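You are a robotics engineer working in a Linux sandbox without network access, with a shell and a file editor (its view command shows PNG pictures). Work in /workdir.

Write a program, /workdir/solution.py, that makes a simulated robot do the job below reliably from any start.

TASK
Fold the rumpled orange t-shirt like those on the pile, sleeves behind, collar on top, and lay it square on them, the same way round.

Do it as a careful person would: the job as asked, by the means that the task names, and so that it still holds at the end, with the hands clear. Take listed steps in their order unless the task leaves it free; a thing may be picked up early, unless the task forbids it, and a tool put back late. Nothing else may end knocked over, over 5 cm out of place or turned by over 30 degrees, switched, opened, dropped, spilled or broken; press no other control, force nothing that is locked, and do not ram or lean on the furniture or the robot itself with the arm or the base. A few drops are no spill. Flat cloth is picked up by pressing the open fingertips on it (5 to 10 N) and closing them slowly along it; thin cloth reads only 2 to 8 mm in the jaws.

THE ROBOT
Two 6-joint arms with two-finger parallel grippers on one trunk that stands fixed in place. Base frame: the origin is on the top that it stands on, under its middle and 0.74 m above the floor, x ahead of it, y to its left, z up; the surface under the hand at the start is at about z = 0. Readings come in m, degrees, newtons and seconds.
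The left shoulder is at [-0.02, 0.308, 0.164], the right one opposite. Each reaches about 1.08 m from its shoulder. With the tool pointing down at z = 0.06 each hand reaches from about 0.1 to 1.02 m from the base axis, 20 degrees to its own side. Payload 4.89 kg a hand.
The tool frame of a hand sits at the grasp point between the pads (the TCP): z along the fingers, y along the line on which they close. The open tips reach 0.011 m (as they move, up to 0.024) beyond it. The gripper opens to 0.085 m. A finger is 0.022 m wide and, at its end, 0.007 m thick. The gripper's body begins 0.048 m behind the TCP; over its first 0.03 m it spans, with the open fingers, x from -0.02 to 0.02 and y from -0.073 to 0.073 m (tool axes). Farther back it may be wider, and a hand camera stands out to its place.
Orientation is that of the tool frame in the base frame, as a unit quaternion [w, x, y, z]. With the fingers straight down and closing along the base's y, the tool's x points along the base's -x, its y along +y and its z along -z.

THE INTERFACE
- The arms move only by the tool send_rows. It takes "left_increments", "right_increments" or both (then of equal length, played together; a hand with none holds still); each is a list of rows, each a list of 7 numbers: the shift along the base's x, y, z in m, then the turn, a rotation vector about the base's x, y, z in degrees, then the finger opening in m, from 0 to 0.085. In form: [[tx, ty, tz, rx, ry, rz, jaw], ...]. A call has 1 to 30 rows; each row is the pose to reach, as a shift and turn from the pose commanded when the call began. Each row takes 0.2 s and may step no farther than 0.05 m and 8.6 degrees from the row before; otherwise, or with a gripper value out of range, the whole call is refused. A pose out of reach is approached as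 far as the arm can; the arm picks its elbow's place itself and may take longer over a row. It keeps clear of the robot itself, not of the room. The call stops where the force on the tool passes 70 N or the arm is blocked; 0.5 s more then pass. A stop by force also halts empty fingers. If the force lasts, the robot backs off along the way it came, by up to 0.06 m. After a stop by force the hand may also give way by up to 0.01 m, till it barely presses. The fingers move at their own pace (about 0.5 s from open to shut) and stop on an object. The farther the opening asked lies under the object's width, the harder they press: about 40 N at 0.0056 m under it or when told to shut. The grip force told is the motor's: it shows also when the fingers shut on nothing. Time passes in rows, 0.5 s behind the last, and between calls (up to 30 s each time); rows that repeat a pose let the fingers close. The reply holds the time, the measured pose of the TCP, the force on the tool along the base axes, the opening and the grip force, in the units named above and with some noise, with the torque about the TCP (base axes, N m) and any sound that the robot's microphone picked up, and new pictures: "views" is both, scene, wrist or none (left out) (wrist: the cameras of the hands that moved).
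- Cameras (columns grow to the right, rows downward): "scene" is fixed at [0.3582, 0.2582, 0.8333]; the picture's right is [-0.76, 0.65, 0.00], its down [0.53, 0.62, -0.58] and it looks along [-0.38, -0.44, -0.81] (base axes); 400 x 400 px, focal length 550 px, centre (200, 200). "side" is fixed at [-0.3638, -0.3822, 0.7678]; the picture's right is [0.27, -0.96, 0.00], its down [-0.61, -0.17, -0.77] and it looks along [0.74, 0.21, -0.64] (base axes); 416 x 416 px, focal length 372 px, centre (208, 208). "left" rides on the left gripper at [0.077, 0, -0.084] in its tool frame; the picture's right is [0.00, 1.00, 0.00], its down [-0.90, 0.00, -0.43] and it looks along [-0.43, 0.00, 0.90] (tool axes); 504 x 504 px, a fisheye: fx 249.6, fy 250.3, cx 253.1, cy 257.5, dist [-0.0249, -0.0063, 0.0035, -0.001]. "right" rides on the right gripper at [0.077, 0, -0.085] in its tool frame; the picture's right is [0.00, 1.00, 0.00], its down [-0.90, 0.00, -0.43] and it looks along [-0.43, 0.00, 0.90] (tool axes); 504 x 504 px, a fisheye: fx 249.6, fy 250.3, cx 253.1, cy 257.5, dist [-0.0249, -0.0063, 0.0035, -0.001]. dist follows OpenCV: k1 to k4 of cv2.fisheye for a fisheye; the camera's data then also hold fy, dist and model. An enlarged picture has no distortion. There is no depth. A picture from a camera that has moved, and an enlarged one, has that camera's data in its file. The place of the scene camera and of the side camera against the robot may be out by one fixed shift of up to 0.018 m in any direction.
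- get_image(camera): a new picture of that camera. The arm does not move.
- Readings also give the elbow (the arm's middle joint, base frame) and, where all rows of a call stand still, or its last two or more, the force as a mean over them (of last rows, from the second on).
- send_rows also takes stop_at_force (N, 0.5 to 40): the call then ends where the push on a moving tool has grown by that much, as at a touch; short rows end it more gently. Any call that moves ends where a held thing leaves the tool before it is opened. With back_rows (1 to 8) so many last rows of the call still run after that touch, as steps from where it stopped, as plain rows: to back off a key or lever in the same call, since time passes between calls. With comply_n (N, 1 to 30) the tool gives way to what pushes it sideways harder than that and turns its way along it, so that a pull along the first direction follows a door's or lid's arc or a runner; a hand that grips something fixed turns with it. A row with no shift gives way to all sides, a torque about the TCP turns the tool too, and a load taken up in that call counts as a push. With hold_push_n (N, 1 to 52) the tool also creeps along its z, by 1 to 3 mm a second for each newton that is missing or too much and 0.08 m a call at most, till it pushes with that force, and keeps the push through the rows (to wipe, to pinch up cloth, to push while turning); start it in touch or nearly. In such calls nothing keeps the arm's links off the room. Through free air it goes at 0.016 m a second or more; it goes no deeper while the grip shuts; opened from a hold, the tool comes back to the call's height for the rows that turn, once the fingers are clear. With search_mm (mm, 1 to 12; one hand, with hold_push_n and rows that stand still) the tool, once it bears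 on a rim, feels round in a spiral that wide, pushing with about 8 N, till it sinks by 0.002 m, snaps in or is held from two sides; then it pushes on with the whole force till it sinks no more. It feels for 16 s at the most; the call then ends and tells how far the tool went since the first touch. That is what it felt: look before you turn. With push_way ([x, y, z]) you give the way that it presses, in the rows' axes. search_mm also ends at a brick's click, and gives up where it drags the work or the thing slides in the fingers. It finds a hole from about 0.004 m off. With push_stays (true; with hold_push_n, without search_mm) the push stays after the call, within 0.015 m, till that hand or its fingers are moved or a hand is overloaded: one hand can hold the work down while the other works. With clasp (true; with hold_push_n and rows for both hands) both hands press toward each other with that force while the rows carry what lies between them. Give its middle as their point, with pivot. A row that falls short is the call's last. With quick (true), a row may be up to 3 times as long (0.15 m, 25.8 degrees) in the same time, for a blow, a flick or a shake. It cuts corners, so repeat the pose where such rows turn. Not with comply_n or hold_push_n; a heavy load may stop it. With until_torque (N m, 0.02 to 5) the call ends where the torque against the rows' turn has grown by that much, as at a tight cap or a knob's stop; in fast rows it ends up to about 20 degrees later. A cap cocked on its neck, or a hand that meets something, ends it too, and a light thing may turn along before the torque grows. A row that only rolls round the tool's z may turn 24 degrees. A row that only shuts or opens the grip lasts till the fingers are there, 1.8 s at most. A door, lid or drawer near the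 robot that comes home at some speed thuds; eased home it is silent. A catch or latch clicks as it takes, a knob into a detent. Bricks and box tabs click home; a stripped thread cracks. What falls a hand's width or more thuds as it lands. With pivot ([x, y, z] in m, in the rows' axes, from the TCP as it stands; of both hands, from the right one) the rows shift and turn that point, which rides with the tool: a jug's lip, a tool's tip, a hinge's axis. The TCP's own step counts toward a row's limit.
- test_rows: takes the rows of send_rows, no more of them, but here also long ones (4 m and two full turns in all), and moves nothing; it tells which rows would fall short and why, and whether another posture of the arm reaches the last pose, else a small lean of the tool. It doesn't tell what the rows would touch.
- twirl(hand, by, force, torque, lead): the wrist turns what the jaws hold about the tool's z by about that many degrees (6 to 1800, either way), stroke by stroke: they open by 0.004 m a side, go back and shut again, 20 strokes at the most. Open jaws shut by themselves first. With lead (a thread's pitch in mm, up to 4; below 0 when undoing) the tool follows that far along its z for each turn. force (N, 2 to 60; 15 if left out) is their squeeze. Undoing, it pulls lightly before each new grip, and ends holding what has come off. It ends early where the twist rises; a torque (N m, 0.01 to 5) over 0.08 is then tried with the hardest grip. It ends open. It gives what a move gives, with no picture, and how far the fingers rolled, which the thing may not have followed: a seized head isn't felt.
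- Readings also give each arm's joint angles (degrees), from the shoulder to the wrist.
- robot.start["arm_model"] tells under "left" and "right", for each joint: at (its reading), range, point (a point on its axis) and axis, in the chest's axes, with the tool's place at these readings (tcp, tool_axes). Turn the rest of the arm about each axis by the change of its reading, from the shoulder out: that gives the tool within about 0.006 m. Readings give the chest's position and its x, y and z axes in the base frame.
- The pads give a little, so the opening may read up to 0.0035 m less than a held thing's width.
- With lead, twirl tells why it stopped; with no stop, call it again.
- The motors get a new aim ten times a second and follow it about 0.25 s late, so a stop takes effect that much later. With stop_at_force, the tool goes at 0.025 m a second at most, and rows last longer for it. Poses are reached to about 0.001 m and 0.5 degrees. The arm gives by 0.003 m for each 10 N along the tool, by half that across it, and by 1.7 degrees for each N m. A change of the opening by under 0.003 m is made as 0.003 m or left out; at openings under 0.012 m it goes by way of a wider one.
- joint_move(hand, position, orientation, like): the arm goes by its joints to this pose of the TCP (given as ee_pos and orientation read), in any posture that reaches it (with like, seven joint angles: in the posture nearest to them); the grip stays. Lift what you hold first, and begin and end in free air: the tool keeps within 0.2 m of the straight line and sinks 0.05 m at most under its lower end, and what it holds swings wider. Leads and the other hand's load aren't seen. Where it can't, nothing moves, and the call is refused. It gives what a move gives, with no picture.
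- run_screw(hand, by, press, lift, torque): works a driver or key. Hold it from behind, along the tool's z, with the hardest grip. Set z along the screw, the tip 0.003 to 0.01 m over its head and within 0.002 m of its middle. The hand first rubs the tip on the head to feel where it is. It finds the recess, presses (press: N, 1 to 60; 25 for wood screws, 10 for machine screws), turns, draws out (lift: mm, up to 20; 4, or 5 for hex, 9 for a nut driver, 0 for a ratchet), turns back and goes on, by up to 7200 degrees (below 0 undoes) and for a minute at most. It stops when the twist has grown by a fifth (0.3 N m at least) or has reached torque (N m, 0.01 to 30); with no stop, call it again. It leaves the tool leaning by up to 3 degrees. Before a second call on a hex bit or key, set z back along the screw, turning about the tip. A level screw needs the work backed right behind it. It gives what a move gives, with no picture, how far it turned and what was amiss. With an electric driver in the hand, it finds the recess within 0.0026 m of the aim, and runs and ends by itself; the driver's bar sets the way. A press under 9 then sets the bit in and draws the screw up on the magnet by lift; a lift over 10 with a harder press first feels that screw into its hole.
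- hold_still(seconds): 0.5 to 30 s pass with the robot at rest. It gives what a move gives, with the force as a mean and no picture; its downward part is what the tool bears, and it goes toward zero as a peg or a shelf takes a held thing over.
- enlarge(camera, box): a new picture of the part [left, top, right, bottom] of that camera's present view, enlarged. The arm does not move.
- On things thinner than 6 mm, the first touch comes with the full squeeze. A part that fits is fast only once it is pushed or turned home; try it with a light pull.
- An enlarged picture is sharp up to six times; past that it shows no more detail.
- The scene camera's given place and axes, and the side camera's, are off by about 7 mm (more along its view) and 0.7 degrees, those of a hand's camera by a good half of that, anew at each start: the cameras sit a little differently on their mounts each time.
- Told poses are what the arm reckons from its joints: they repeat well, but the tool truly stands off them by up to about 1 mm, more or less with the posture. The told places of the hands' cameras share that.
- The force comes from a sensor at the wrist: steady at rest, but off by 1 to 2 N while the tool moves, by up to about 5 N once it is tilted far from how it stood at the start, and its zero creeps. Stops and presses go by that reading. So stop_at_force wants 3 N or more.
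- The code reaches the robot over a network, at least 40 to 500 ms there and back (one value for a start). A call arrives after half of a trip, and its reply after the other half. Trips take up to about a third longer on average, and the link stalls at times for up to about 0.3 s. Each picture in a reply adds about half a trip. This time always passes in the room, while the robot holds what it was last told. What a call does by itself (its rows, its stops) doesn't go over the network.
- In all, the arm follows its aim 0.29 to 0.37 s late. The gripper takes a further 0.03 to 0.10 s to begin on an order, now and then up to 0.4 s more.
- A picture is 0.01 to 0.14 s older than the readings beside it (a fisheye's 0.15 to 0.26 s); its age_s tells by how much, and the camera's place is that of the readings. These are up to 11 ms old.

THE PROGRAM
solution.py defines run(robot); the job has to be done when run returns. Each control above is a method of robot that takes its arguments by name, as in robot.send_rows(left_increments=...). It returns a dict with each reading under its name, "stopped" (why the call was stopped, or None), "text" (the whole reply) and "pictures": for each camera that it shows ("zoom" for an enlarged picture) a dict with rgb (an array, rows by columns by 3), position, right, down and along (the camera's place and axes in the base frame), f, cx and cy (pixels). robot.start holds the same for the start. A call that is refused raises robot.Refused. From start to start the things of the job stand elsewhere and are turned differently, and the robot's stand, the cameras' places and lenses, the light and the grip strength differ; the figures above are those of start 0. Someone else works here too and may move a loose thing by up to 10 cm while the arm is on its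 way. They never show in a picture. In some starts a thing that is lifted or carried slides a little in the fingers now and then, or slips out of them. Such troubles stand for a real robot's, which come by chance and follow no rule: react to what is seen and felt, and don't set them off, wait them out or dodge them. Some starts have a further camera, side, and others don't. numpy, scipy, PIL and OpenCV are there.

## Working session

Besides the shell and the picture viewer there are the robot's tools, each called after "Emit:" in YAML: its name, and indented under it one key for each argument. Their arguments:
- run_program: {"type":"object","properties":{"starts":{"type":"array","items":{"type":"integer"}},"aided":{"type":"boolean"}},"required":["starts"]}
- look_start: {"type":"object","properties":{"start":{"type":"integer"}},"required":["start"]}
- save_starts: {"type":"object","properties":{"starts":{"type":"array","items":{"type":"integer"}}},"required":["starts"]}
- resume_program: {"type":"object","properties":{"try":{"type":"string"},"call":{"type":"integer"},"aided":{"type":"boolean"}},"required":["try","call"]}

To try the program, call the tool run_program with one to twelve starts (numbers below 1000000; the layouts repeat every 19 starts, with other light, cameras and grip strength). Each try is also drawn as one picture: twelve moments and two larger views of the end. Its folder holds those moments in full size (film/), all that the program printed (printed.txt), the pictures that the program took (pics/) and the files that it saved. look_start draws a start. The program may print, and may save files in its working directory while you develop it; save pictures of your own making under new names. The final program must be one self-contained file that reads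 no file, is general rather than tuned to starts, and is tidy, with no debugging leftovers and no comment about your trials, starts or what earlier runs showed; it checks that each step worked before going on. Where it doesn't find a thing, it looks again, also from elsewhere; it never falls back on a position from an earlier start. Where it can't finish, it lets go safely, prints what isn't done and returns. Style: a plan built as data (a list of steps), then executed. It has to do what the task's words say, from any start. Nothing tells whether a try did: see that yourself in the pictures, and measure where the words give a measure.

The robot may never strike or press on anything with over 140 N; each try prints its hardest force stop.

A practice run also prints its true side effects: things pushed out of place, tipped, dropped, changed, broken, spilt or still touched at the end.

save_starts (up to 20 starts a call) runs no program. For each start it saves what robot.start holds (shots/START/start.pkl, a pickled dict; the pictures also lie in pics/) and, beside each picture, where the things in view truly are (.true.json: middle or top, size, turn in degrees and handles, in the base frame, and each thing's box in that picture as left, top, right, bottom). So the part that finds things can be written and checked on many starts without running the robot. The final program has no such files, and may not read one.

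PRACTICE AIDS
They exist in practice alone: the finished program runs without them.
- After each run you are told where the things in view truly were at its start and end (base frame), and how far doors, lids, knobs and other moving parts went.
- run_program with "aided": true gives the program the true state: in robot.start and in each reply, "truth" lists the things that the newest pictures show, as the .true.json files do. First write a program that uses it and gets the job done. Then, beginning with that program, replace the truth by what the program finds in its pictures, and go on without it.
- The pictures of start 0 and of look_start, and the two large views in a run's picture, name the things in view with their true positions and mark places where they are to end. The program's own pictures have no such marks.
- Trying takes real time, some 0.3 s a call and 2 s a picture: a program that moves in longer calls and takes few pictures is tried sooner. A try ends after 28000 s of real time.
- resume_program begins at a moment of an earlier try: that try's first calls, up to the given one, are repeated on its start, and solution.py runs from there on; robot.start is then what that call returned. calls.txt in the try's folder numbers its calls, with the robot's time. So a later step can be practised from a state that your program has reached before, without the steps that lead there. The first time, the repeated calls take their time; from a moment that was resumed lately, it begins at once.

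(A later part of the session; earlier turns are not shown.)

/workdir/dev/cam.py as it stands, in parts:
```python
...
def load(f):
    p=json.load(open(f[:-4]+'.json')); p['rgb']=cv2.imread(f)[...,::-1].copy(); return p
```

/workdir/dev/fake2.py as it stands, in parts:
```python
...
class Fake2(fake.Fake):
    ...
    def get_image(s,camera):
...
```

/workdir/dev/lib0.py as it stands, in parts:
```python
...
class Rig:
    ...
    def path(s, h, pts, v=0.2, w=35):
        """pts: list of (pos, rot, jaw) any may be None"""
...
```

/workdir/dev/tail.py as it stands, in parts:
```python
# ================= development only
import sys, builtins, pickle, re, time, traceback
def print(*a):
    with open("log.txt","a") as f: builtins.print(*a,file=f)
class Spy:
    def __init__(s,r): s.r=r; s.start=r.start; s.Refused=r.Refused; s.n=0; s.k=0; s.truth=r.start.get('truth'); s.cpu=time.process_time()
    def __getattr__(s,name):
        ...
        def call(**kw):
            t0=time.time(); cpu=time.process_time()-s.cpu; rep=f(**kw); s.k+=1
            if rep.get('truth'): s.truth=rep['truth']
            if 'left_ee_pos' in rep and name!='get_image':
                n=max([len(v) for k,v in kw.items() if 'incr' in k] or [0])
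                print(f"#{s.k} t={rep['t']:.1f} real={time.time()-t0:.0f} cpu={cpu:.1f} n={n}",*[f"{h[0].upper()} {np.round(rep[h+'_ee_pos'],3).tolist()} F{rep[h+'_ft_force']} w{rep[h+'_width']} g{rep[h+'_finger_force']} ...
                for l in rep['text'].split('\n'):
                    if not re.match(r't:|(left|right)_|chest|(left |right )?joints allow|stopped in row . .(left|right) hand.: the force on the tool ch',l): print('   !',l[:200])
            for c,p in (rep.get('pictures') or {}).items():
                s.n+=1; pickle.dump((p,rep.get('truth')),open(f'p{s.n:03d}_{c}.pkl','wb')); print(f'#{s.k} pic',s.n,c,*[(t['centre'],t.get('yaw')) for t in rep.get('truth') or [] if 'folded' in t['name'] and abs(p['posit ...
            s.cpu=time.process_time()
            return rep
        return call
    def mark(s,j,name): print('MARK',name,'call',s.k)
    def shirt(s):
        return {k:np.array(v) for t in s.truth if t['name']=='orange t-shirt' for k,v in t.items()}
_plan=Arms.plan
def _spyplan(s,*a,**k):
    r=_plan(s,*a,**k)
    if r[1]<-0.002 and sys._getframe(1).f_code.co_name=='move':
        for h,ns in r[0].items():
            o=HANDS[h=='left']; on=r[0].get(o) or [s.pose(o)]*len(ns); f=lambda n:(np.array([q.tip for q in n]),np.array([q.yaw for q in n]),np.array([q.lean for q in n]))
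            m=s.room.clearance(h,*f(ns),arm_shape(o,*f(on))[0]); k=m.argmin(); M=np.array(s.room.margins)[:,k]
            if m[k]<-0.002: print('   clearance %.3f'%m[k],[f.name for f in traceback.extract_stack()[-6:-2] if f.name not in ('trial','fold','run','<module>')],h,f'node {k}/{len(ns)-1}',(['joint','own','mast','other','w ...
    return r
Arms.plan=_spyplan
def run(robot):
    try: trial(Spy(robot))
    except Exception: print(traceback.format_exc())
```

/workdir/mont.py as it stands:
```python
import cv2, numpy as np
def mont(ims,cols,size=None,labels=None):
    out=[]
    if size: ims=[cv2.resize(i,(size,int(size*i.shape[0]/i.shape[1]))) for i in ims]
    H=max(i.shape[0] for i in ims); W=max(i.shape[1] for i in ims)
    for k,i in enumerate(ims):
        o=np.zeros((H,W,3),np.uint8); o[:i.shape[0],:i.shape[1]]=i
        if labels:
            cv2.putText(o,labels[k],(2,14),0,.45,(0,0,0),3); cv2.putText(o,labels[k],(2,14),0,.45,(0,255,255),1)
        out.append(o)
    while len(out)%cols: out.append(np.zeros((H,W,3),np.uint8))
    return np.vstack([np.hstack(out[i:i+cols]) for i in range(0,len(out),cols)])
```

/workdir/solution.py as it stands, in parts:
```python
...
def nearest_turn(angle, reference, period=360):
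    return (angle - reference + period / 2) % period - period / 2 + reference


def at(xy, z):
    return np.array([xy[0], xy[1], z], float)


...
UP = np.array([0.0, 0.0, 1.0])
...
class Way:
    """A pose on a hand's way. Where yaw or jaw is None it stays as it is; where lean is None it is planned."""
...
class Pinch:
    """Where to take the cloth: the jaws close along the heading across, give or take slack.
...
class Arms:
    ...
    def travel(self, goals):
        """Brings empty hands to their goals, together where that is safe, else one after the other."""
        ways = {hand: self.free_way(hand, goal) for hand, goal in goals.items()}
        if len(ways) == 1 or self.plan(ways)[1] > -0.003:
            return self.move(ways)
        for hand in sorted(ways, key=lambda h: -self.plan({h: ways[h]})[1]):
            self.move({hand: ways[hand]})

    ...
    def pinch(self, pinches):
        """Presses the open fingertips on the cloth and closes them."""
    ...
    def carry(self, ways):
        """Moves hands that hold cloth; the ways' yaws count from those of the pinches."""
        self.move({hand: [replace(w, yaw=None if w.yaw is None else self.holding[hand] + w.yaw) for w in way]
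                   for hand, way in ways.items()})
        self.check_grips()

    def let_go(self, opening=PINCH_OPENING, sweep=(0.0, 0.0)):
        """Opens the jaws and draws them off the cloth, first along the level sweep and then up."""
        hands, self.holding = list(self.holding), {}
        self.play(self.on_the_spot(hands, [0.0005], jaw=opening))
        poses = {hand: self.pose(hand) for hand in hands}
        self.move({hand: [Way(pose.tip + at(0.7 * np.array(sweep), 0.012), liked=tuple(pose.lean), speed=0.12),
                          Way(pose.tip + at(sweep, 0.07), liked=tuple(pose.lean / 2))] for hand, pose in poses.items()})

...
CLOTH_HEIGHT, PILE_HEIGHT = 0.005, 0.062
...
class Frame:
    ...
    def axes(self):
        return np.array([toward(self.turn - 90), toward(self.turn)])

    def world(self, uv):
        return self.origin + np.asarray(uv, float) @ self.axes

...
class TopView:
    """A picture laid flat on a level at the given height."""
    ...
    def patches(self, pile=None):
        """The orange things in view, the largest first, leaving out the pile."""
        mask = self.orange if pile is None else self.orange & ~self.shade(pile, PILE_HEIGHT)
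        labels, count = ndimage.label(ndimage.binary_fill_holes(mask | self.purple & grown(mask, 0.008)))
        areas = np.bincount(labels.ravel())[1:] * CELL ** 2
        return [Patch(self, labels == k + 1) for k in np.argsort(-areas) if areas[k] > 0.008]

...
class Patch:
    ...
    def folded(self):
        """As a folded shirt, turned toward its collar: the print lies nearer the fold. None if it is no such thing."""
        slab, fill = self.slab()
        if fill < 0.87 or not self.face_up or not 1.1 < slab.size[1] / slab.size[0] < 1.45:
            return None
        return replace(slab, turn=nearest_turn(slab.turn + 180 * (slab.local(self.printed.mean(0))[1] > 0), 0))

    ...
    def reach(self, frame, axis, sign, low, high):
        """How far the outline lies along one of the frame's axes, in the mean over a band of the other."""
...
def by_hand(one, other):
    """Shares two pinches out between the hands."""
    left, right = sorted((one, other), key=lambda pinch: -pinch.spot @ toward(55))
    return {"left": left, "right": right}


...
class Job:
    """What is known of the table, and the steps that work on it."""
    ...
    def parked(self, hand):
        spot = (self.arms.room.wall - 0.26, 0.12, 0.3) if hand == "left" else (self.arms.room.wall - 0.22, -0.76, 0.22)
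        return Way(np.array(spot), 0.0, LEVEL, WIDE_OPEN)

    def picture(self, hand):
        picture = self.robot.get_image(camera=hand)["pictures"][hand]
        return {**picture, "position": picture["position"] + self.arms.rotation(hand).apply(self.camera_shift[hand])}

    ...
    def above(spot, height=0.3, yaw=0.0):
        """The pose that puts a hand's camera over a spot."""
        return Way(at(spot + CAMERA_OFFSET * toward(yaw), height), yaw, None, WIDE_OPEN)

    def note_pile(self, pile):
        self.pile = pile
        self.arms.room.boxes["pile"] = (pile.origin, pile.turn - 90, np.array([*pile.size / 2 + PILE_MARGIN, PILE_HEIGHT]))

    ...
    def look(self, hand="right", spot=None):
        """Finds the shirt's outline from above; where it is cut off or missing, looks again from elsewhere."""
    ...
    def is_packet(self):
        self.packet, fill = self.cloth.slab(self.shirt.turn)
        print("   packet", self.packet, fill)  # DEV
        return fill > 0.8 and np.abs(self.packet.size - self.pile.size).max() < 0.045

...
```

View /workdir/v/a.png

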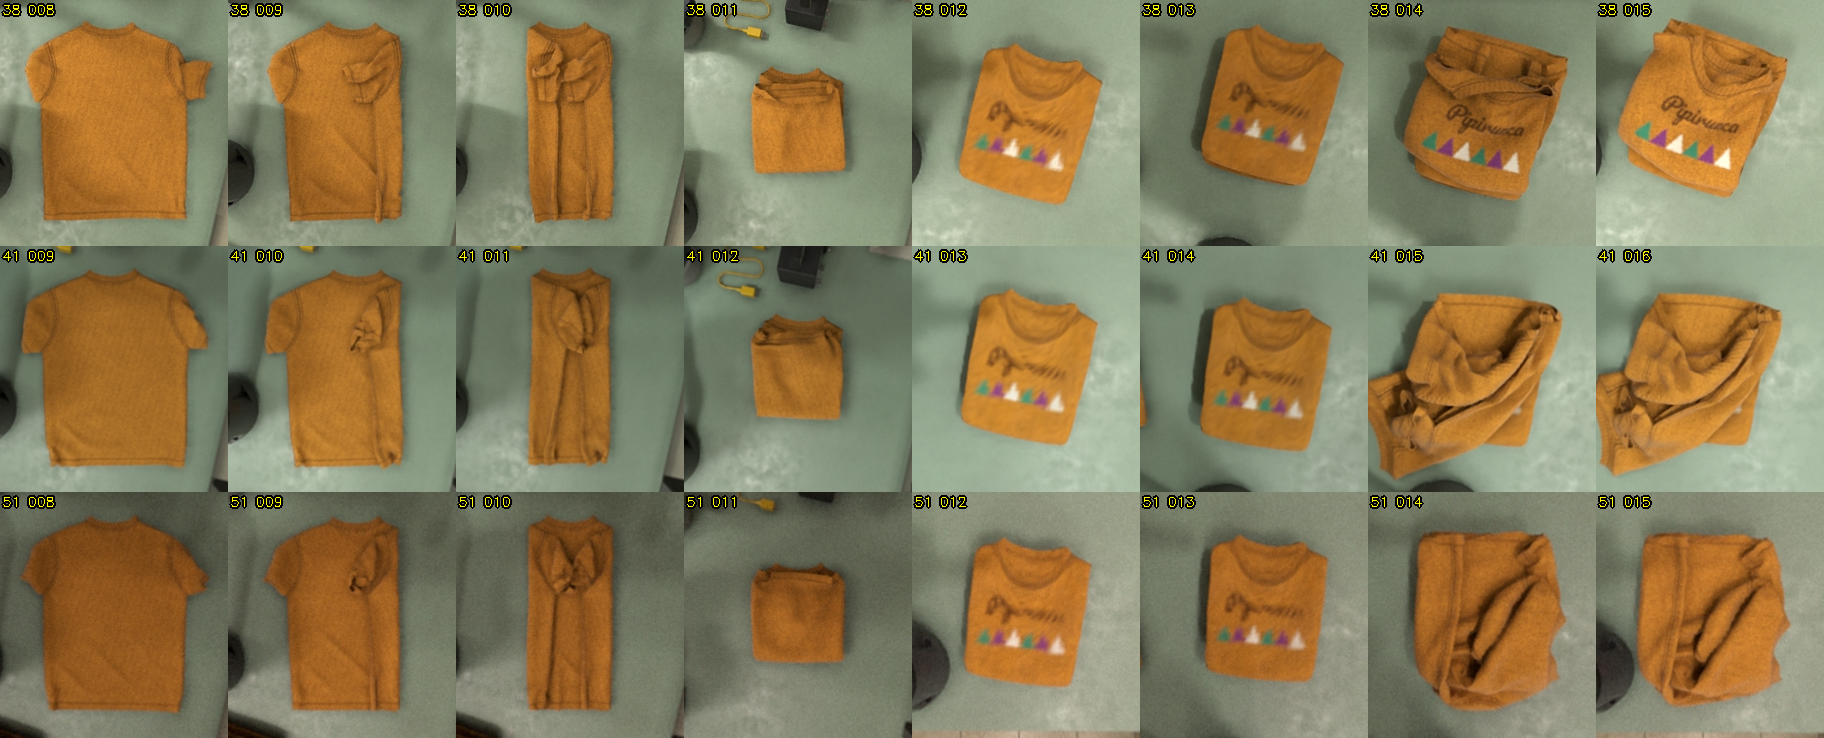

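View /workdir/runs/013_start38/film.png

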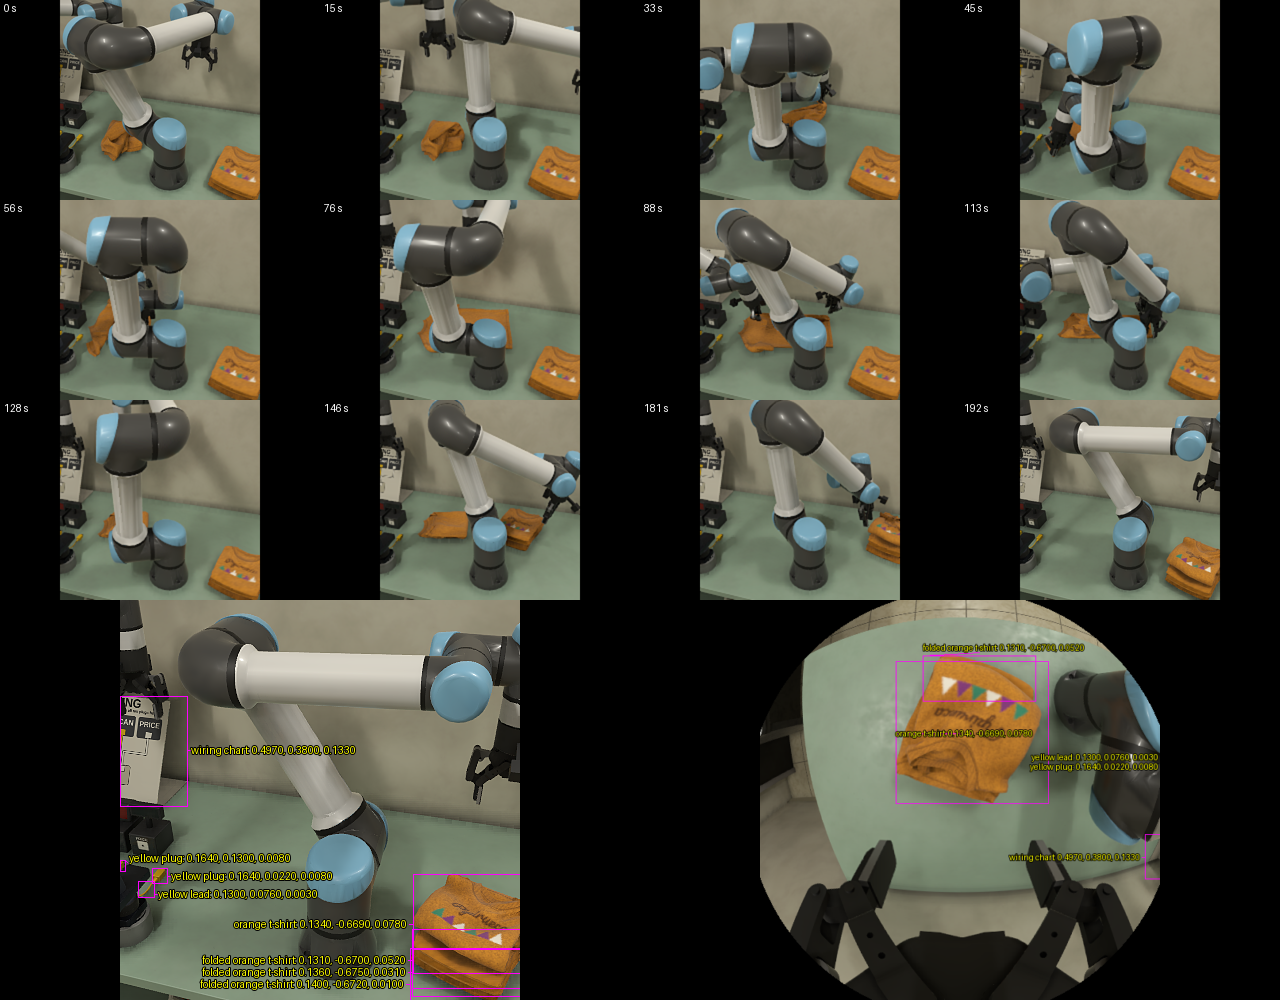

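```bash
cd /workdir && nproc; head -12 runs/013_start38/log.txt | cut -c1-420; for s in 41 51; do grep -v '^#' runs/013_start$s/log.txt | cut -c1-400; done; sed -n 60,70p runs/013_start38/calls.txt; cat dev/fake2.py; cat /tmp/f.py /tmp/all.sh
```

```text
2
#1 t=2.0 real=2 cpu=0.2 n=6 L [0.408, -0.04, 0.322] F[1.0, -0.2, 0.1] w0.0853 g0.2 R [0.217, -0.66, 0.302] F[0.3, 0.8, 0.0] w0.0853 g0.0 
#2 pic 1 left
#3 t=3.2 real=1 cpu=0.1 n=1 R [0.216, -0.661, 0.303] F[0.5, 0.6, 0.0] w0.0853 g0.1 
#4 pic 2 right ([0.121, -0.683, 0.052], -106.0) ([0.13, -0.691, 0.031], -105.0) ([0.125, -0.683, 0.01], -107.0)
#5 t=4.8 real=1 cpu=0.1 n=3 R [0.198, -0.682, 0.382] F[0.6, 1.2, -1.1] w0.0853 g0.2 
#6 pic 3 right
#7 t=10.0 real=5 cpu=0.1 n=21 R [0.048, -0.709, 0.382] F[1.1, 0.1, -0.4] w0.0853 g0.0 
#8 pic 4 right
Room(wall=0.6010000000000006, boxes={'clutter': (array([0.271, 0.356]), 0, array([0.06, 0.3 , 0.08])), 'tall clutter': (array([0.531, 0.466]), 0, array([0.07, 0.3 , 0.24])), 'pile': (array([ 0.12043804, -0.68249526]), np.float64(-105.0), array([0.09562868, 0.11211745, 0.062     ]))}) Slab(origin=array([ 0.12043804, -0.68249526]), turn=np.float64(-15.0), size=array([0.17525737, 0.2082349 ]))
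#9 t=15.4 real=5 cpu=0.1 n=22 L [0.296, -0.14, 0.372] F[0.6, -0.1, -0.1] w0.0853 g0.0 R [0.381, -0.759, 0.243] F[-0.1, 0.7, -0.7] w0.0853 g0.1 
#10 pic 5 left
#11 t=18.2 real=11 cpu=0.2 n=9 L [0.294, -0.113, 0.031] F[-0.3, -0.3, 1.0] w0.04 g0.1 
Room(wall=0.5950000000000006, boxes={'clutter': (array([0.265, 0.316]), 0, array([0.06, 0.3 , 0.08])), 'tall clutter': (array([0.525, 0.422]), 0, array([0.07, 0.3 , 0.24])), 'pile': (array([ 0.16079201, -0.73423926]), np.float64(-103.0), array([0.09498885, 0.11040916, 0.062     ]))}) Slab(origin=array([ 0.16079201, -0.73423926]), turn=np.float64(-13.0), size=array([0.1739777 , 0.20481832]))
hem True
flat True Slab(origin=array([ 0.27268221, -0.05361438]), turn=np.float64(104.41218571812804), size=array([0.322     , 0.43104713])) [-0.15658623  0.15724262]
MARK flat call 36
   reaches [0.09, 0.091, 0.091, 0.091, 0.091, 0.09, 0.089, 0.088, 0.087, 0.09, 0.092, 0.094] length 0.431
far True
MARK far call 44
   reaches [0.092, 0.092, 0.091, 0.089, 0.087, 0.084, 0.082, 0.081, 0.08, 0.079, 0.078, 0.078, 0.085, 0.086, 0.088, 0.089, 0.09, 0.091, 0.091, 0.09, 0.09, 0.092, 0.094, 0.094] length 0.430
near True
MARK near call 52
   clearance -0.011 ['fold_up', 'pinch'] left node 11/11 joint [ 0.45 -0.44  0.01] -124 [-4. -7.]
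   ! left hand out of reach, approached as far as the arm can: row 20 (row 20: joint 3 at its end (1 is at the shoulder); short by 0.009 m and 2.0 degrees)
   clearance -0.003 ['fold_up', 'carry'] left node 0/8 wall [ 0.45 -0.44  0.01] -124 [-4. -8.]
   packet Slab(origin=array([ 0.30562132, -0.16984162]), turn=np.float64(102.47548534783421), size=array([0.1986909 , 0.22058084])) 0.9433367111367225
packet True
MARK packet call 61
Slab(origin=array([ 0.16611058, -0.73745509]), turn=np.float64(-12.0), size=array([0.1745403 , 0.20530592])) Slab(origin=array([ 0.32542848, -0.48650828]), turn=np.float64(-9.0), size=array([0.17343591, 0.20529782]))
MARK fetched call 69
Room(wall=0.6430000000000007, boxes={'clutter': (array([0.313, 0.402]), 0, array([0.06, 0.3 , 0.08])), 'tall clutter': (array([0.573, 0.506]), 0, array([0.07, 0.3 , 0.24])), 'pile': (array([ 0.15352653, -0.63109021]), np.float64(-98.0), array([0.09365978, 0.10934692, 0.062     ]))}) Slab(origin=array([ 0.15352653, -0.63109021]), turn=np.float64(-8.0), size=array([0.17131956, 0.20269385]))
hem True
flat True Slab(origin=array([ 0.30251262, -0.02352492]), turn=np.float64(103.49382642745967), size=array([0.322     , 0.42802691])) [-0.1549651   0.15543941]
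MARK flat call 34
   reaches [0.094, 0.094, 0.095, 0.096, 0.095, 0.094, 0.094, 0.094, 0.093, 0.093, 0.094, 0.093] length 0.426
far True
MARK far call 42
   reaches [0.099, 0.1, 0.1, 0.1, 0.099, 0.097, 0.096, 0.095, 0.094, 0.095, 0.095, 0.094, 0.086, 0.087, 0.089, 0.09, 0.091, 0.09, 0.091, 0.091, 0.091, 0.091, 0.093, 0.093] length 0.428
near True
MARK near call 50
   packet Slab(origin=array([ 0.3380417, -0.1510878]), turn=np.float64(102.99134635930889), size=array([0.20568426, 0.21182489])) 0.9560916417134082
packet True
MARK packet call 58
Slab(origin=array([ 0.15551682, -0.6300171 ]), turn=np.float64(-8.0), size=array([0.1718506 , 0.20257828])) Slab(origin=array([ 0.36761302, -0.48448862]), turn=np.float64(-6.0), size=array([0.17202741, 0.20198848]))
MARK fetched call 65
60 132.2 s send_rows
61 132.3 s get_image
62 138.2 s send_rows
63 145.0 s send_rows
64 146.5 s send_rows
65 149.6 s send_rows
66 149.7 s get_image
67 155.9 s send_rows
68 157.2 s send_rows
69 158.9 s send_rows
70 165.7 s send_rows
"""kinematic fake with drawn pictures: the cloth jumps to the ideal state after each release"""
import numpy as np, cv2, sys
import fake, solution as S
from cam import ray
from scipy.spatial.transform import Rotation as Rot
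class Fake2(fake.Fake):
    def __init__(s,n):
        super().__init__(n); T=s.start['truth']; s.stage=0; s.closed=set()
        sh=[t for t in T if t['name']=='orange t-shirt'][0]; s.heap=S.Frame(np.array(sh['centre'][:2]),S.heading(np.subtract(sh['neck'],sh['centre']))-187)
        P=[t for t in T if 'folded' in t['name']]; t=max(P,key=lambda t:t['centre'][2]) if P else dict(centre=[0.15,-0.68,0],yaw=-90)
        K={0:(.121,-.683,-106),1:(.153,-.624,-79),2:(.146,-.652,-75),3:(.17,-.738,-104),4:(.109,-.682,-88),5:(.098,-.648,-105),6:(.121,-.662,-83),7:(.063,-.622,-89),8:(.169,-.613,-80),9:(.116,-.72,-80),10:(.081,-.676,-69),11:(.076,-.643,-70),12:(.074,-.666,-83),13:(.159,-.631,-98),14:(.143,-.638,-86),15:(.194,-.648,-69),16:(.226,-.602,-71),17:(.157,-.645,-91)}
        if n in K: t=dict(centre=K[n],yaw=K[n][2])
        s.pile=S.Frame(np.array(t['centre'][:2]),t['yaw']+90); s.W=0.65 if n in (2,6,8,13,15,16,17) else 0.6; s.edge=0.015 if n in (3,9) else s.W-0.535; s.job=None
    def send_rows(s,views='none',**kw):
        r=super().send_rows(views,**kw)
        c={h for h in S.HANDS if r[h+'_width']<0.005}
        if s.closed and not c: s.stage+=1
        s.closed=c; return r
    def shape(s):
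        if s.stage==0 and not s.closed: return s.heap.world([(-.11,.085),(-.01,.1),(.1,.03),(.11,-.04),(.03,-.11),(-.04,-.1)]),False
        if s.stage==0: return np.array([(s.W-.07,-.37),(.27,-.36),(.17,-.17),(.27,-.13),(.33,-.15)]),False
        F=S.Frame(s.job.neck_place,S.AXIS); neck=[(-u,v) for u,v in S.NECKLINE[::-1]]+[tuple(p) for p in S.NECKLINE]
        if s.stage==1: return S.Frame(np.array([s.W-.32,-.045]),S.AXIS).world([(-.24,0),(.24,0),(.16,-.08),(.152,-.27),(-.152,-.27),(-.16,-.08)]),False
        full=np.array([(.145,-.047),(.19,-.09),(.205,-.13),(.19,-.18),(.163,-.175),(.148,-.43)]); cut=np.array([(.09,-.025),(.09,-.43)])
        if s.stage<5: return F.world(neck+list(full if s.stage==2 else cut)+list(((full if s.stage<4 else cut)*[-1,1])[::-1])),False
        if s.stage==5: return F.world(neck+[(.09,-.025),(.09,-.22),(-.09,-.22),(-.09,-.025)]),False
        return None,False
    def get_image(s,camera):
        p=dict(s.start['pictures'][camera]); w,x,y,z=s.now[camera+'_orientation']; R=Rot.from_quat([x,y,z,w])
        p.update(position=s.now[camera+'_ee_pos']+R.apply([.077,0,-.085]),right=R.apply([0,1,0]),down=R.apply([-.903,0,-.43]),along=R.apply([-.43,0,.903]))
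        uv=np.stack(np.meshgrid(np.arange(504.),np.arange(504.)),-1); d=ray(p,uv); X=p['position']+d*(-p['position'][2]/np.minimum(d[...,2],-1e-3))[...,None]
        im=np.zeros((504,504,3),np.uint8); im[:]=(140,165,145); im[X[...,0]>s.W]=(170,165,150)
        im[(abs(X[...,0]-s.W+.32)<.06)&(X[...,1]>s.edge)]=30; im[(abs(X[...,0]-s.W+.1)<.1)&(X[...,1]>s.edge+.1)]=190
        def poly(P,z,c):
            P=np.vstack([np.linspace(a,b,12) for a,b in zip(P,np.roll(P,-1,0))]); q=S.pixels(p,np.c_[P,np.full(len(P),z)])
            if abs(q).max()<3000: cv2.fillPoly(im,[(q*16).astype(np.int32)],c,cv2.LINE_AA,4)
        P,_=s.shape()
        if P is not None: poly(P,0.005,(205,125,45))
        if s.job.home is not None: s.pile=s.job.pile
        poly(s.pile.world([(-.086,-.107),(.086,-.107),(.086,.107),(-.086,.107)]),0.062,(205,125,45)); poly(s.pile.world([(-.04,-.06),(.04,-.06),(.04,-.05),(-.04,-.05)]),0.062,(150,60,170))
        p['rgb']=im; return dict(s.now,pictures={camera:p})
import sys,os; sys.path[:0]=['/workdir','/workdir/dev']
os.makedirs('/tmp/fk',exist_ok=True); os.chdir('/tmp/fk')
import solution as S, fake2, traceback
init=S.Job.__init__
for n in map(int,sys.argv[1:]):
    open('log.txt','w').close(); F=fake2.Fake2(n)
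    def i2(s,r): init(s,r); F.job=s
    S.Job.__init__=i2
    try: S.trial(S.Spy(F),fake=True)
    except Exception: S.print(traceback.format_exc())
    print('==',n,'t=%.0f'%F.now['t']); print(open('log.txt').read().replace('F[0.0, 0.0, 0.0] ','').replace(' g0.0','').replace('   ! \n',''))
cd /workdir; (python3 /tmp/f.py 0 1 2 3 4 5 6 7 8 > /tmp/o1 & python3 /tmp/f.py 9 10 11 12 13 14 15 16 17 18 >/tmp/o2; wait); cat /tmp/o1 /tmp/o2 | grep '^==\|clearance\|Error\|Setback\|Refused' | cut -c1-130
```

```bash
cd /workdir && mkdir -p states && cat > dev/mkstate.py <<'EOF'
"""state pickles for run 013, rebuilt from its logs and pictures"""
import sys,re; sys.path.insert(0,'/workdir/dev')
from t1 import *
array=np.array
for s in (38,41,51):
    d=f'runs/013_start{s}'; L=open(d+'/log.txt').read().split('\n')
    l=[x for x in L if x.startswith('Room')][0]; room=eval(l[:l.index(' Slab')])
    k=[i for i,x in enumerate(L) if x.startswith('MARK fetched')][0]; call=int(L[k].split()[-1])
    home,pile=eval(L[k-1].replace(') Slab','), Slab'))
    l=[x for x in L if x.startswith('   packet Slab')][0]; packet=eval(l[10:l.rindex(' ')])
    l=[x for x in L if x.startswith('flat')][0]; shirt=eval(l[l.index('Slab'):l.rindex(' [')])
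    ps=[pickle.load(open(f,'rb'))[0] for f in sorted(glob.glob(d+'/p*right.pkl'))]; ps=[p for p in ps[:5] if abs(p['position'][2]-0.467)<0.012][:2]
    pl=[[q.folded() for q in TopView(p,PILE_HEIGHT).patches() if q.folded()][0].origin for p in ps]
    def R(p):
        y=np.array(p['right']); z=0.903*np.array(p['along'])-0.43*np.array(p['down']); return np.c_[np.cross(y,z),y,z][:2,:2]
    sh=np.r_[np.linalg.solve(R(ps[0])-R(ps[1]),pl[1]-pl[0]),0]; print(s,call,sh)
    f=lambda o:(type(o).__name__,vars(o))
    st=dict(room=f(room),home=f(home),pile=f(pile),packet=f(packet),shirt=f(shirt),camera_shift=dict(left=np.zeros(3),right=sh),neck_place=shirt.origin)
    t=float([x for x in open(d+'/calls.txt') if x.startswith(f'{call} ')][0].split()[1])
    pickle.dump((t,st),open(f'{d}/state_fetched.pkl','wb'))
EOF
python3 dev/mkstate.py
python3 - <<'EOF'
import re
s=open('/workdir/dev/tail.py').read()
s=s.replace("""    def mark(s,j,name): print('MARK',name,'call',s.k)
""","""    def mark(s,j,name):
        print('MARK',name,'call',s.k+getattr(s,'k0',0))
        st={k:((type(v).__name__,vars(v)) if isinstance(v,(Frame,Room)) else v) for k,v in vars(j).items() if k not in ('robot','arms','cloth')}
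        st['room']=('Room',{k:v for k,v in vars(j.arms.room).items() if k!='margins'}); st['call']=s.k+getattr(s,'k0',0)
        pickle.dump((s.t,st),open(f'state_{name}.pkl','wb'))
    def restore(s):
        j=Job(s); t,st=min(pickle.loads(base64.b64decode(STATES)),key=lambda a:abs(a[0]-s.start['t'])); print('restored',t,s.start['t'])
        for k,v in st.items():
            if isinstance(v,tuple) and isinstance(v[0],str): v=globals()[v[0]](**v[1])
            if k=='room': j.arms.room=v
            elif k=='call': s.k0=v
            else: setattr(j,k,v)
        if j.pile: j.note_pile(j.pile)
        return j
    def snap(s,*cams):
        for c in cams:
            if c!='side' or s.side: s.r.get_image(camera=c); s.k+=1
""")
s=s.replace("import sys, builtins,","import base64, sys, builtins,").replace("s.n=0; s.k=0;","s.n=0; s.k=0; s.t=0; s.side=True;").replace("rep=f(**kw); s.k+=1","rep=f(**kw); s.k+=1; s.t=rep.get('t',s.t)")
s=s.replace("if c!='side' or s.side: s.r.get_image(camera=c); s.k+=1","""try: s.r.get_image(camera=c); s.k+=1
            except Exception as e: print('snap',c,e)""")
open('/workdir/dev/tail.py','w').write(s)
EOF
cat > mk.sh <<'EOF'
#!/bin/bash
# usage: mk.sh exp [state pickles]  -> solution.py from src + dev/exp.py + dev/tail.py
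cd /workdir; e=$1; shift; cat src/[a-y]_*.py dev/$e.py dev/tail.py > solution.py
[ $# -gt 0 ] && python3 -c "
import sys,pickle,base64
print('STATES=%r'%base64.b64encode(pickle.dumps([pickle.load(open(f,'rb')) for f in sys.argv[1:]])))" "$@" >> solution.py
exit 0
EOF
cat > dev/e12.py <<'EOF'

def stack_r(self,inside=0.008,opening=0.04,over=0.03):
    arms, packet, pile = self.arms, self.packet, self.pile
    top = pile.size[1] / 2 + 0.008
    length, turn = packet.size[1], nearest_turn(pile.turn - packet.turn, 0)
    pinches = []
    for side in (-1, 1):
        u = side * (packet.size[0] / 2 - 0.024)
        v = self.cloth.reach(packet, 1, -1, u - 0.01, u + 0.01) + inside
        lift = [Way(at(packet.world((u, v + length * share)), z), 0) for share, z in ((0.12, 0.09), (0.5, 0.18), (0.9, length + 0.03))]
        lift.append(Way(lift[-1].tip + (PILE_HEIGHT + 0.005) * UP, 0))
        first, last = top + over, -top + 0.012
        lay = [Way(at(pile.world((u, first)), PILE_HEIGHT + length + 0.035), turn)]
        lay += [Way(at(pile.world((u, first + (last - first) * share)), PILE_HEIGHT + z), turn, speed=0.1)
                for share, z in ((0.04, length), (0.5, 0.55 * length), (0.9, 0.04), (1, 0.016))]
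        pinches.append(Pinch(packet.world((u, v)), packet.turn, slack=6, height=0.014, opening=opening, later=lift + lay))
    p=by_hand(*pinches)
    arms.pinch(p); self.robot.snap('left','right')
    arms.carry({h:q.later[:4] for h,q in p.items()}); self.robot.snap('left','right','side','scene')
    arms.carry({h:q.later[4:] for h,q in p.items()}); self.robot.snap('left','right')
    arms.let_go(0.04, -0.025 * pile.axes[1])

def trial(robot,fake=False):
    j=robot.restore()
    j.look(spot=j.packet.origin); j.is_packet()
    stack_r(j)
    j.arms.travel({"left": j.parked("left"), "right": j.above(j.pile.origin, 0.28)}); j.picture("right")
EOF
./mk.sh e12 runs/013_start{38,41,51}/state_fetched.pkl; python3 -c "import solution"
```

```text
38 66 [0.001 0.001 0.   ]
41 69 [-0.006 -0.002  0.   ]
51 65 [-0.001 -0.     0.   ]
```

Emit:
resume_program:
  try: "013_start51"
  call: 65
  aided: true

```text
start 51: the program ran to its end; ended at 191 s after 12 calls; force stops 0; side effects: shirt pile was pushed out of place; promo tee is still touched; picture: runs/014_start51/film.png
truly, at the start (base frame, m): orange t-shirt middle [0.267, -0.086, 0.026], its own corners (two of the hem, then the upper outer ends) [[0.272, -0.068, 0.001], [0.217, -0.105, 0.001], [0.182, -0.129, 0.005], [0.336, -0.015, 0.001]], the middle of its top edge [0.152, -0.094, 0.001], 24% lying open; yellow plug middle [0.214, 0.072, 0.008], turned -90.0 degrees; folded orange t-shirt middle [0.159, -0.631, 0.052], turned -98.0 degrees; folded orange t-shirt middle [0.169, -0.64, 0.031], turned -97.0 degrees
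truly, at the end (base frame, m): orange t-shirt middle [0.312, -0.057, 0.21], its own corners (two of the hem, then the upper outer ends) [[0.387, -0.032, 0.116], [0.196, -0.043, 0.126], [0.267, -0.053, 0.203], [0.335, -0.032, 0.201]], the middle of its top edge [0.323, -0.068, 0.089], 10% lying open; yellow plug middle [0.214, 0.072, 0.008], turned -90.0 degrees; yellow lead middle [0.18, 0.126, 0.003]; yellow plug middle [0.214, 0.18, 0.008], turned -90.0 degrees; white plug middle [0.216, 0.224, 0.008], turned -90.0 degrees
```

```bash
cd /workdir; ls runs | tail -2
```

```text
013_start54
014_start51
```

```bash
cd /workdir && cut -c1-250 runs/014_start51/log.txt; ls runs/014_start51/pics | tail; python3 - <<'EOF'
import glob,cv2,sys
sys.path.insert(0,'.')
from mont import mont
fs=sorted(glob.glob('runs/014_start51/pics/*.png'))[-7:]
cv2.imwrite('v/a.png',mont([cv2.imread(f) for f in fs],4,450,[f[-16:] for f in fs]))
EOF
```

```text
restored 173.9 173.9
#1 t=176.8 real=3 cpu=0.1 n=7 L [0.383, 0.12, 0.322] F[0.6, 0.9, -0.3] w0.0848 g0.0 R [0.415, -0.151, 0.373] F[-0.2, -0.5, -0.4] w0.0851 g0.1 
#2 pic 1 right
   packet Slab(origin=array([ 0.33809071, -0.14983129]), turn=np.float64(103.49382642745967), size=array([0.2063797, 0.212005 ])) 0.9532488333932502
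#3 t=181.4 real=7 cpu=0.6 n=12 L [0.447, -0.226, 0.039] F[0.8, 0.8, 0.3] w0.04 g0.0 R [0.284, -0.26, 0.04] F[-0.2, -0.1, 0.5] w0.0403 g0.4 
#4 t=183.1 real=11 cpu=0.0 n=3 L [0.447, -0.226, 0.032] F[1.0, 0.8, 1.4] w0.04 g0.0 R [0.283, -0.26, 0.035] F[0.1, 0.2, 0.9] w0.0403 g0.3 
#5 t=184.6 real=15 cpu=0.0 n=1 L [0.447, -0.226, 0.032] F[0.3, 0.8, 0.6] w0.0023 g38.8 R [0.284, -0.26, 0.036] F[0.4, 0.2, 1.9] w0.0029 g39.0 
#8 t=188.6 real=25 cpu=0.1 n=9 L [0.402, -0.037, 0.329] F[1.3, 0.4, -0.8] w0.0023 g38.7 R [0.238, -0.074, 0.331] F[0.4, 0.4, -0.1] w0.0029 g38.7 
   clearance -0.032 ['stack_r', 'carry'] left node 7/13 joint [ 0.5  -0.58  0.31] -102 [ 16. -48.]
   clearance -0.029 ['stack_r', 'carry'] right node 7/13 other [ 0.51 -0.42  0.31] -95 [-16.  -8.]
Traceback (most recent call last):
  File "solution.py", line 973, in run
    try: trial(Spy(robot))
         ~~~~~^^^^^^^^^^^^
  File "solution.py", line 918, in trial
    stack_r(j)
    ~~~~~~~^^^
  File "solution.py", line 912, in stack_r
    arms.carry({h:q.later[4:] for h,q in p.items()}); self.robot.snap('left','right')
    ~~~~~~~~~~^^^^^^^^^^^^^^^^^^^^^^^^^^^^^^^^^^^^^^
  File "solution.py", line 376, in carry
    self.move({hand: [replace(w, yaw=None if w.yaw is None else self.holding[hand] + w.yaw) for w in way]
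    ~~~~~~~~~^^^^^^^^^^^^^^^^^^^^^^^^^^^^^^^^^^^^^^^^^^^^^^^^^^^^^^^^^^^^^^^^^^^^^^^^^^^^^^^^^^^^^^^^^^^^
  File "solution.py", line 261, in move
    raise Setback("there is no clear way for the arms")
<run_path>.Setback: there is no clear way for the arms

098_right.json
098_right.png
100_left.json
100_left.png
101_right.json
101_right.png
102_side.json
102_side.png
103_scene.json
103_scene.png
```

View /workdir/v/a.png

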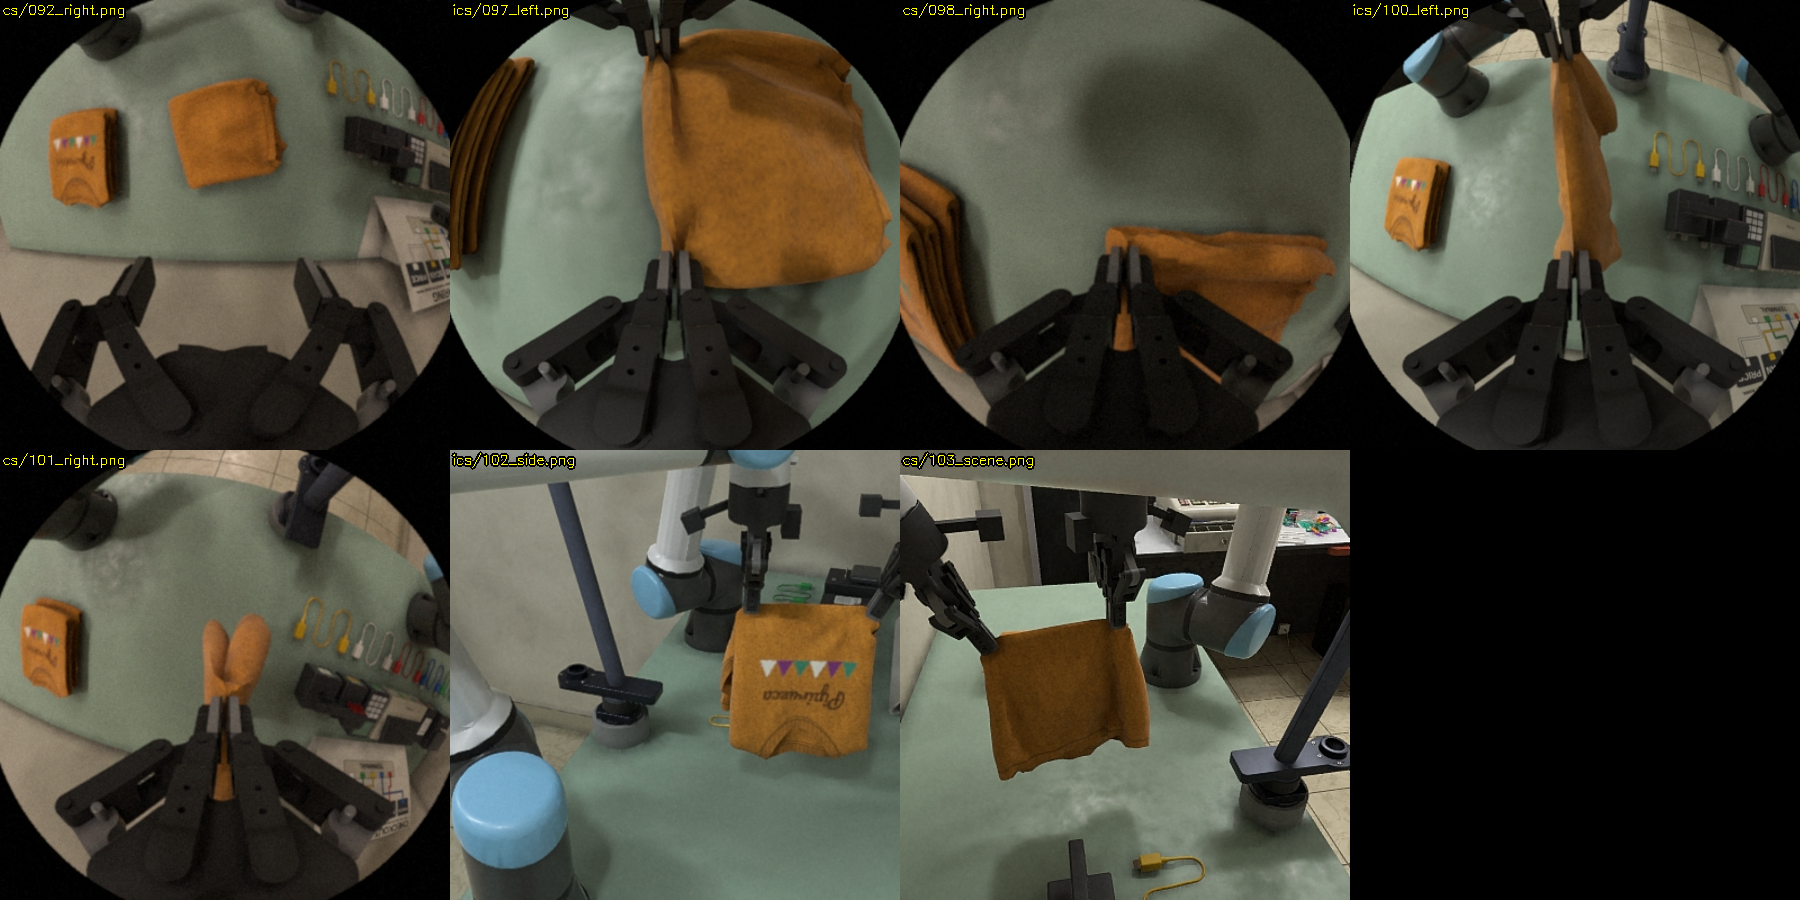

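```bash
cd /workdir && sed -i 's/nearest_turn(pile.turn - packet.turn, 0)/nearest_turn(pile.turn + 180 - packet.turn, 0)/; s/pile.world((u, first/pile.world((-u, first/' dev/e12.py && ./mk.sh e12 runs/013_start{38,41,51}/state_fetched.pkl
```

```text
(no output)
```

Emit:
resume_program:
  try: "013_start51"
  call: 65
  aided: true

```text
start 51: the program ran to its end; ended at 207 s after 18 calls; force stops 0; side effects: shirt pile was pushed out of place; picture: runs/015_start51/film.png
truly, at the start (base frame, m): orange t-shirt middle [0.267, -0.086, 0.026], its own corners (two of the hem, then the upper outer ends) [[0.272, -0.068, 0.001], [0.217, -0.105, 0.001], [0.182, -0.129, 0.005], [0.336, -0.015, 0.001]], the middle of its top edge [0.152, -0.094, 0.001], 24% lying open; yellow plug middle [0.214, 0.072, 0.008], turned -90.0 degrees; folded orange t-shirt middle [0.159, -0.631, 0.052], turned -98.0 degrees; folded orange t-shirt middle [0.169, -0.64, 0.031], turned -97.0 degrees
truly, at the end (base frame, m): orange t-shirt middle [0.366, -0.484, 0.073], its own corners (two of the hem, then the upper outer ends) [[0.457, -0.404, 0.063], [0.419, -0.588, 0.045], [0.38, -0.528, 0.067], [0.403, -0.468, 0.072]], the middle of its top edge [0.487, -0.482, 0.064], 34% lying open; folded orange t-shirt middle [0.382, -0.492, 0.031], turned -95.0 degrees; folded orange t-shirt middle [0.367, -0.488, 0.01], turned -96.0 degrees
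```

```bash
cd /workdir; cat > pv.py <<'EOF'
"""pv.py RUN N [cols] [size]: the last N pictures of a run"""
import glob,cv2,sys
from mont import mont
fs=sum((sorted(glob.glob(d+'/pics/*.png'))[-int(sys.argv[2]):] for r in sys.argv[1].split(',') for d in sorted(glob.glob(f'runs/{r}*'))),[])
cv2.imwrite('v/a.png',mont([cv2.imread(f) for f in fs],int(sys.argv[3]) if len(sys.argv)>3 else 4,int(sys.argv[4]) if len(sys.argv)>4 else 450,[f[5:8]+f[14:17]+f.split('/')[-1][:-4] for f in fs]))
EOF
cut -c1-250 runs/015_start51/log.txt; python3 pv.py 015 3 3 560
```

```text
restored 173.9 173.9
#1 t=176.7 real=2 cpu=0.1 n=7 L [0.383, 0.12, 0.322] F[0.4, 0.8, -0.4] w0.0848 g0.0 R [0.415, -0.151, 0.372] F[-0.2, -0.3, 0.0] w0.0851 g0.1 
#2 pic 1 right
   packet Slab(origin=array([ 0.33770783, -0.15006718]), turn=np.float64(102.99382642745967), size=array([0.20617408, 0.21237382])) 0.9523596875392228
#3 t=184.1 real=9 cpu=0.5 n=25 L [0.44, -0.226, 0.041] F[1.1, 0.8, 0.6] w0.0403 g0.1 R [0.282, -0.26, 0.041] F[0.3, 0.8, 0.9] w0.0396 g0.0 
#4 t=185.7 real=12 cpu=0.0 n=3 L [0.44, -0.226, 0.034] F[0.8, 0.6, 0.8] w0.0403 g0.5 R [0.282, -0.26, 0.037] F[0.5, -0.3, 0.2] w0.0396 g0.3 
#5 t=187.1 real=12 cpu=0.0 n=1 L [0.44, -0.226, 0.035] F[0.8, 0.6, 2.3] w0.0032 g38.6 R [0.282, -0.26, 0.038] F[0.6, -0.3, 2.0] w0.0032 g38.8 
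#8 t=191.4 real=25 cpu=0.1 n=9 L [0.396, -0.041, 0.332] F[0.5, 0.2, -0.6] w0.0032 g38.9 R [0.238, -0.074, 0.332] F[0.5, 0.3, -0.5] w0.0032 g38.8 
#13 t=201.3 real=58 cpu=0.3 n=30 L [0.314, -0.395, 0.123] F[1.4, 0.6, -0.1] w0.0029 g39.2 R [0.291, -0.556, 0.125] F[0.9, -0.4, 0.0] w0.0032 g39.2 
#14 t=202.8 real=16 cpu=0.0 n=2 L [0.292, -0.396, 0.098] F[2.1, 1.5, 1.2] w0.0023 g38.8 R [0.267, -0.554, 0.101] F[1.8, -0.2, 1.7] w0.0032 g38.6 
#17 t=205.4 real=19 cpu=0.0 n=1 L [0.292, -0.396, 0.098] F[0.4, 0.7, 1.5] w0.0412 g0.1 R [0.267, -0.553, 0.101] F[0.3, -0.2, 0.1] w0.04 g0.0 
#18 t=207.1 real=15 cpu=0.0 n=3 L [0.272, -0.39, 0.15] F[1.6, 0.8, -0.1] w0.0403 g0.1 R [0.246, -0.547, 0.16] F[0.7, -0.9, 0.2] w0.0403 g0.0 
   ! left hand out of reach, approached as far as the arm can: row 3 (row 3: the arm would meet the other arm; short by 0.016 m and 0.0 degrees)
   ! right hand out of reach, approached as far as the arm can: row 3 (row 3: the arm would meet the other arm; short by 0.009 m and 0.0 degrees)
Traceback (most recent call last):
  File "solution.py", line 973, in run
    try: trial(Spy(robot))
         ~~~~~^^^^^^^^^^^^
  File "solution.py", line 918, in trial
    stack_r(j)
    ~~~~~~~^^^
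  File "solution.py", line 913, in stack_r
    arms.let_go(0.04, -0.025 * pile.axes[1])
    ~~~~~~~~~~~^^^^^^^^^^^^^^^^^^^^^^^^^^^^^
  File "solution.py", line 385, in let_go
    self.move({hand: [Way(pose.tip + at(0.7 * np.array(sweep), 0.012), liked=tuple(pose.lean), speed=0.12),
    ~~~~~~~~~^^^^^^^^^^^^^^^^^^^^^^^^^^^^^^^^^^^^^^^^^^^^^^^^^^^^^^^^^^^^^^^^^^^^^^^^^^^^^^^^^^^^^^^^^^^^^^
  File "solution.py", line 274, in move
    return self.play(rows, **options)
           ~~~~~~~~~^^^^^^^^^^^^^^^^^
  File "solution.py", line 292, in play
    raise Setback("an arm stopped short: " + str(self.reading["stopped"] or "out of reach"))
<run_path>.Setback: an arm stopped short: out of reach
```

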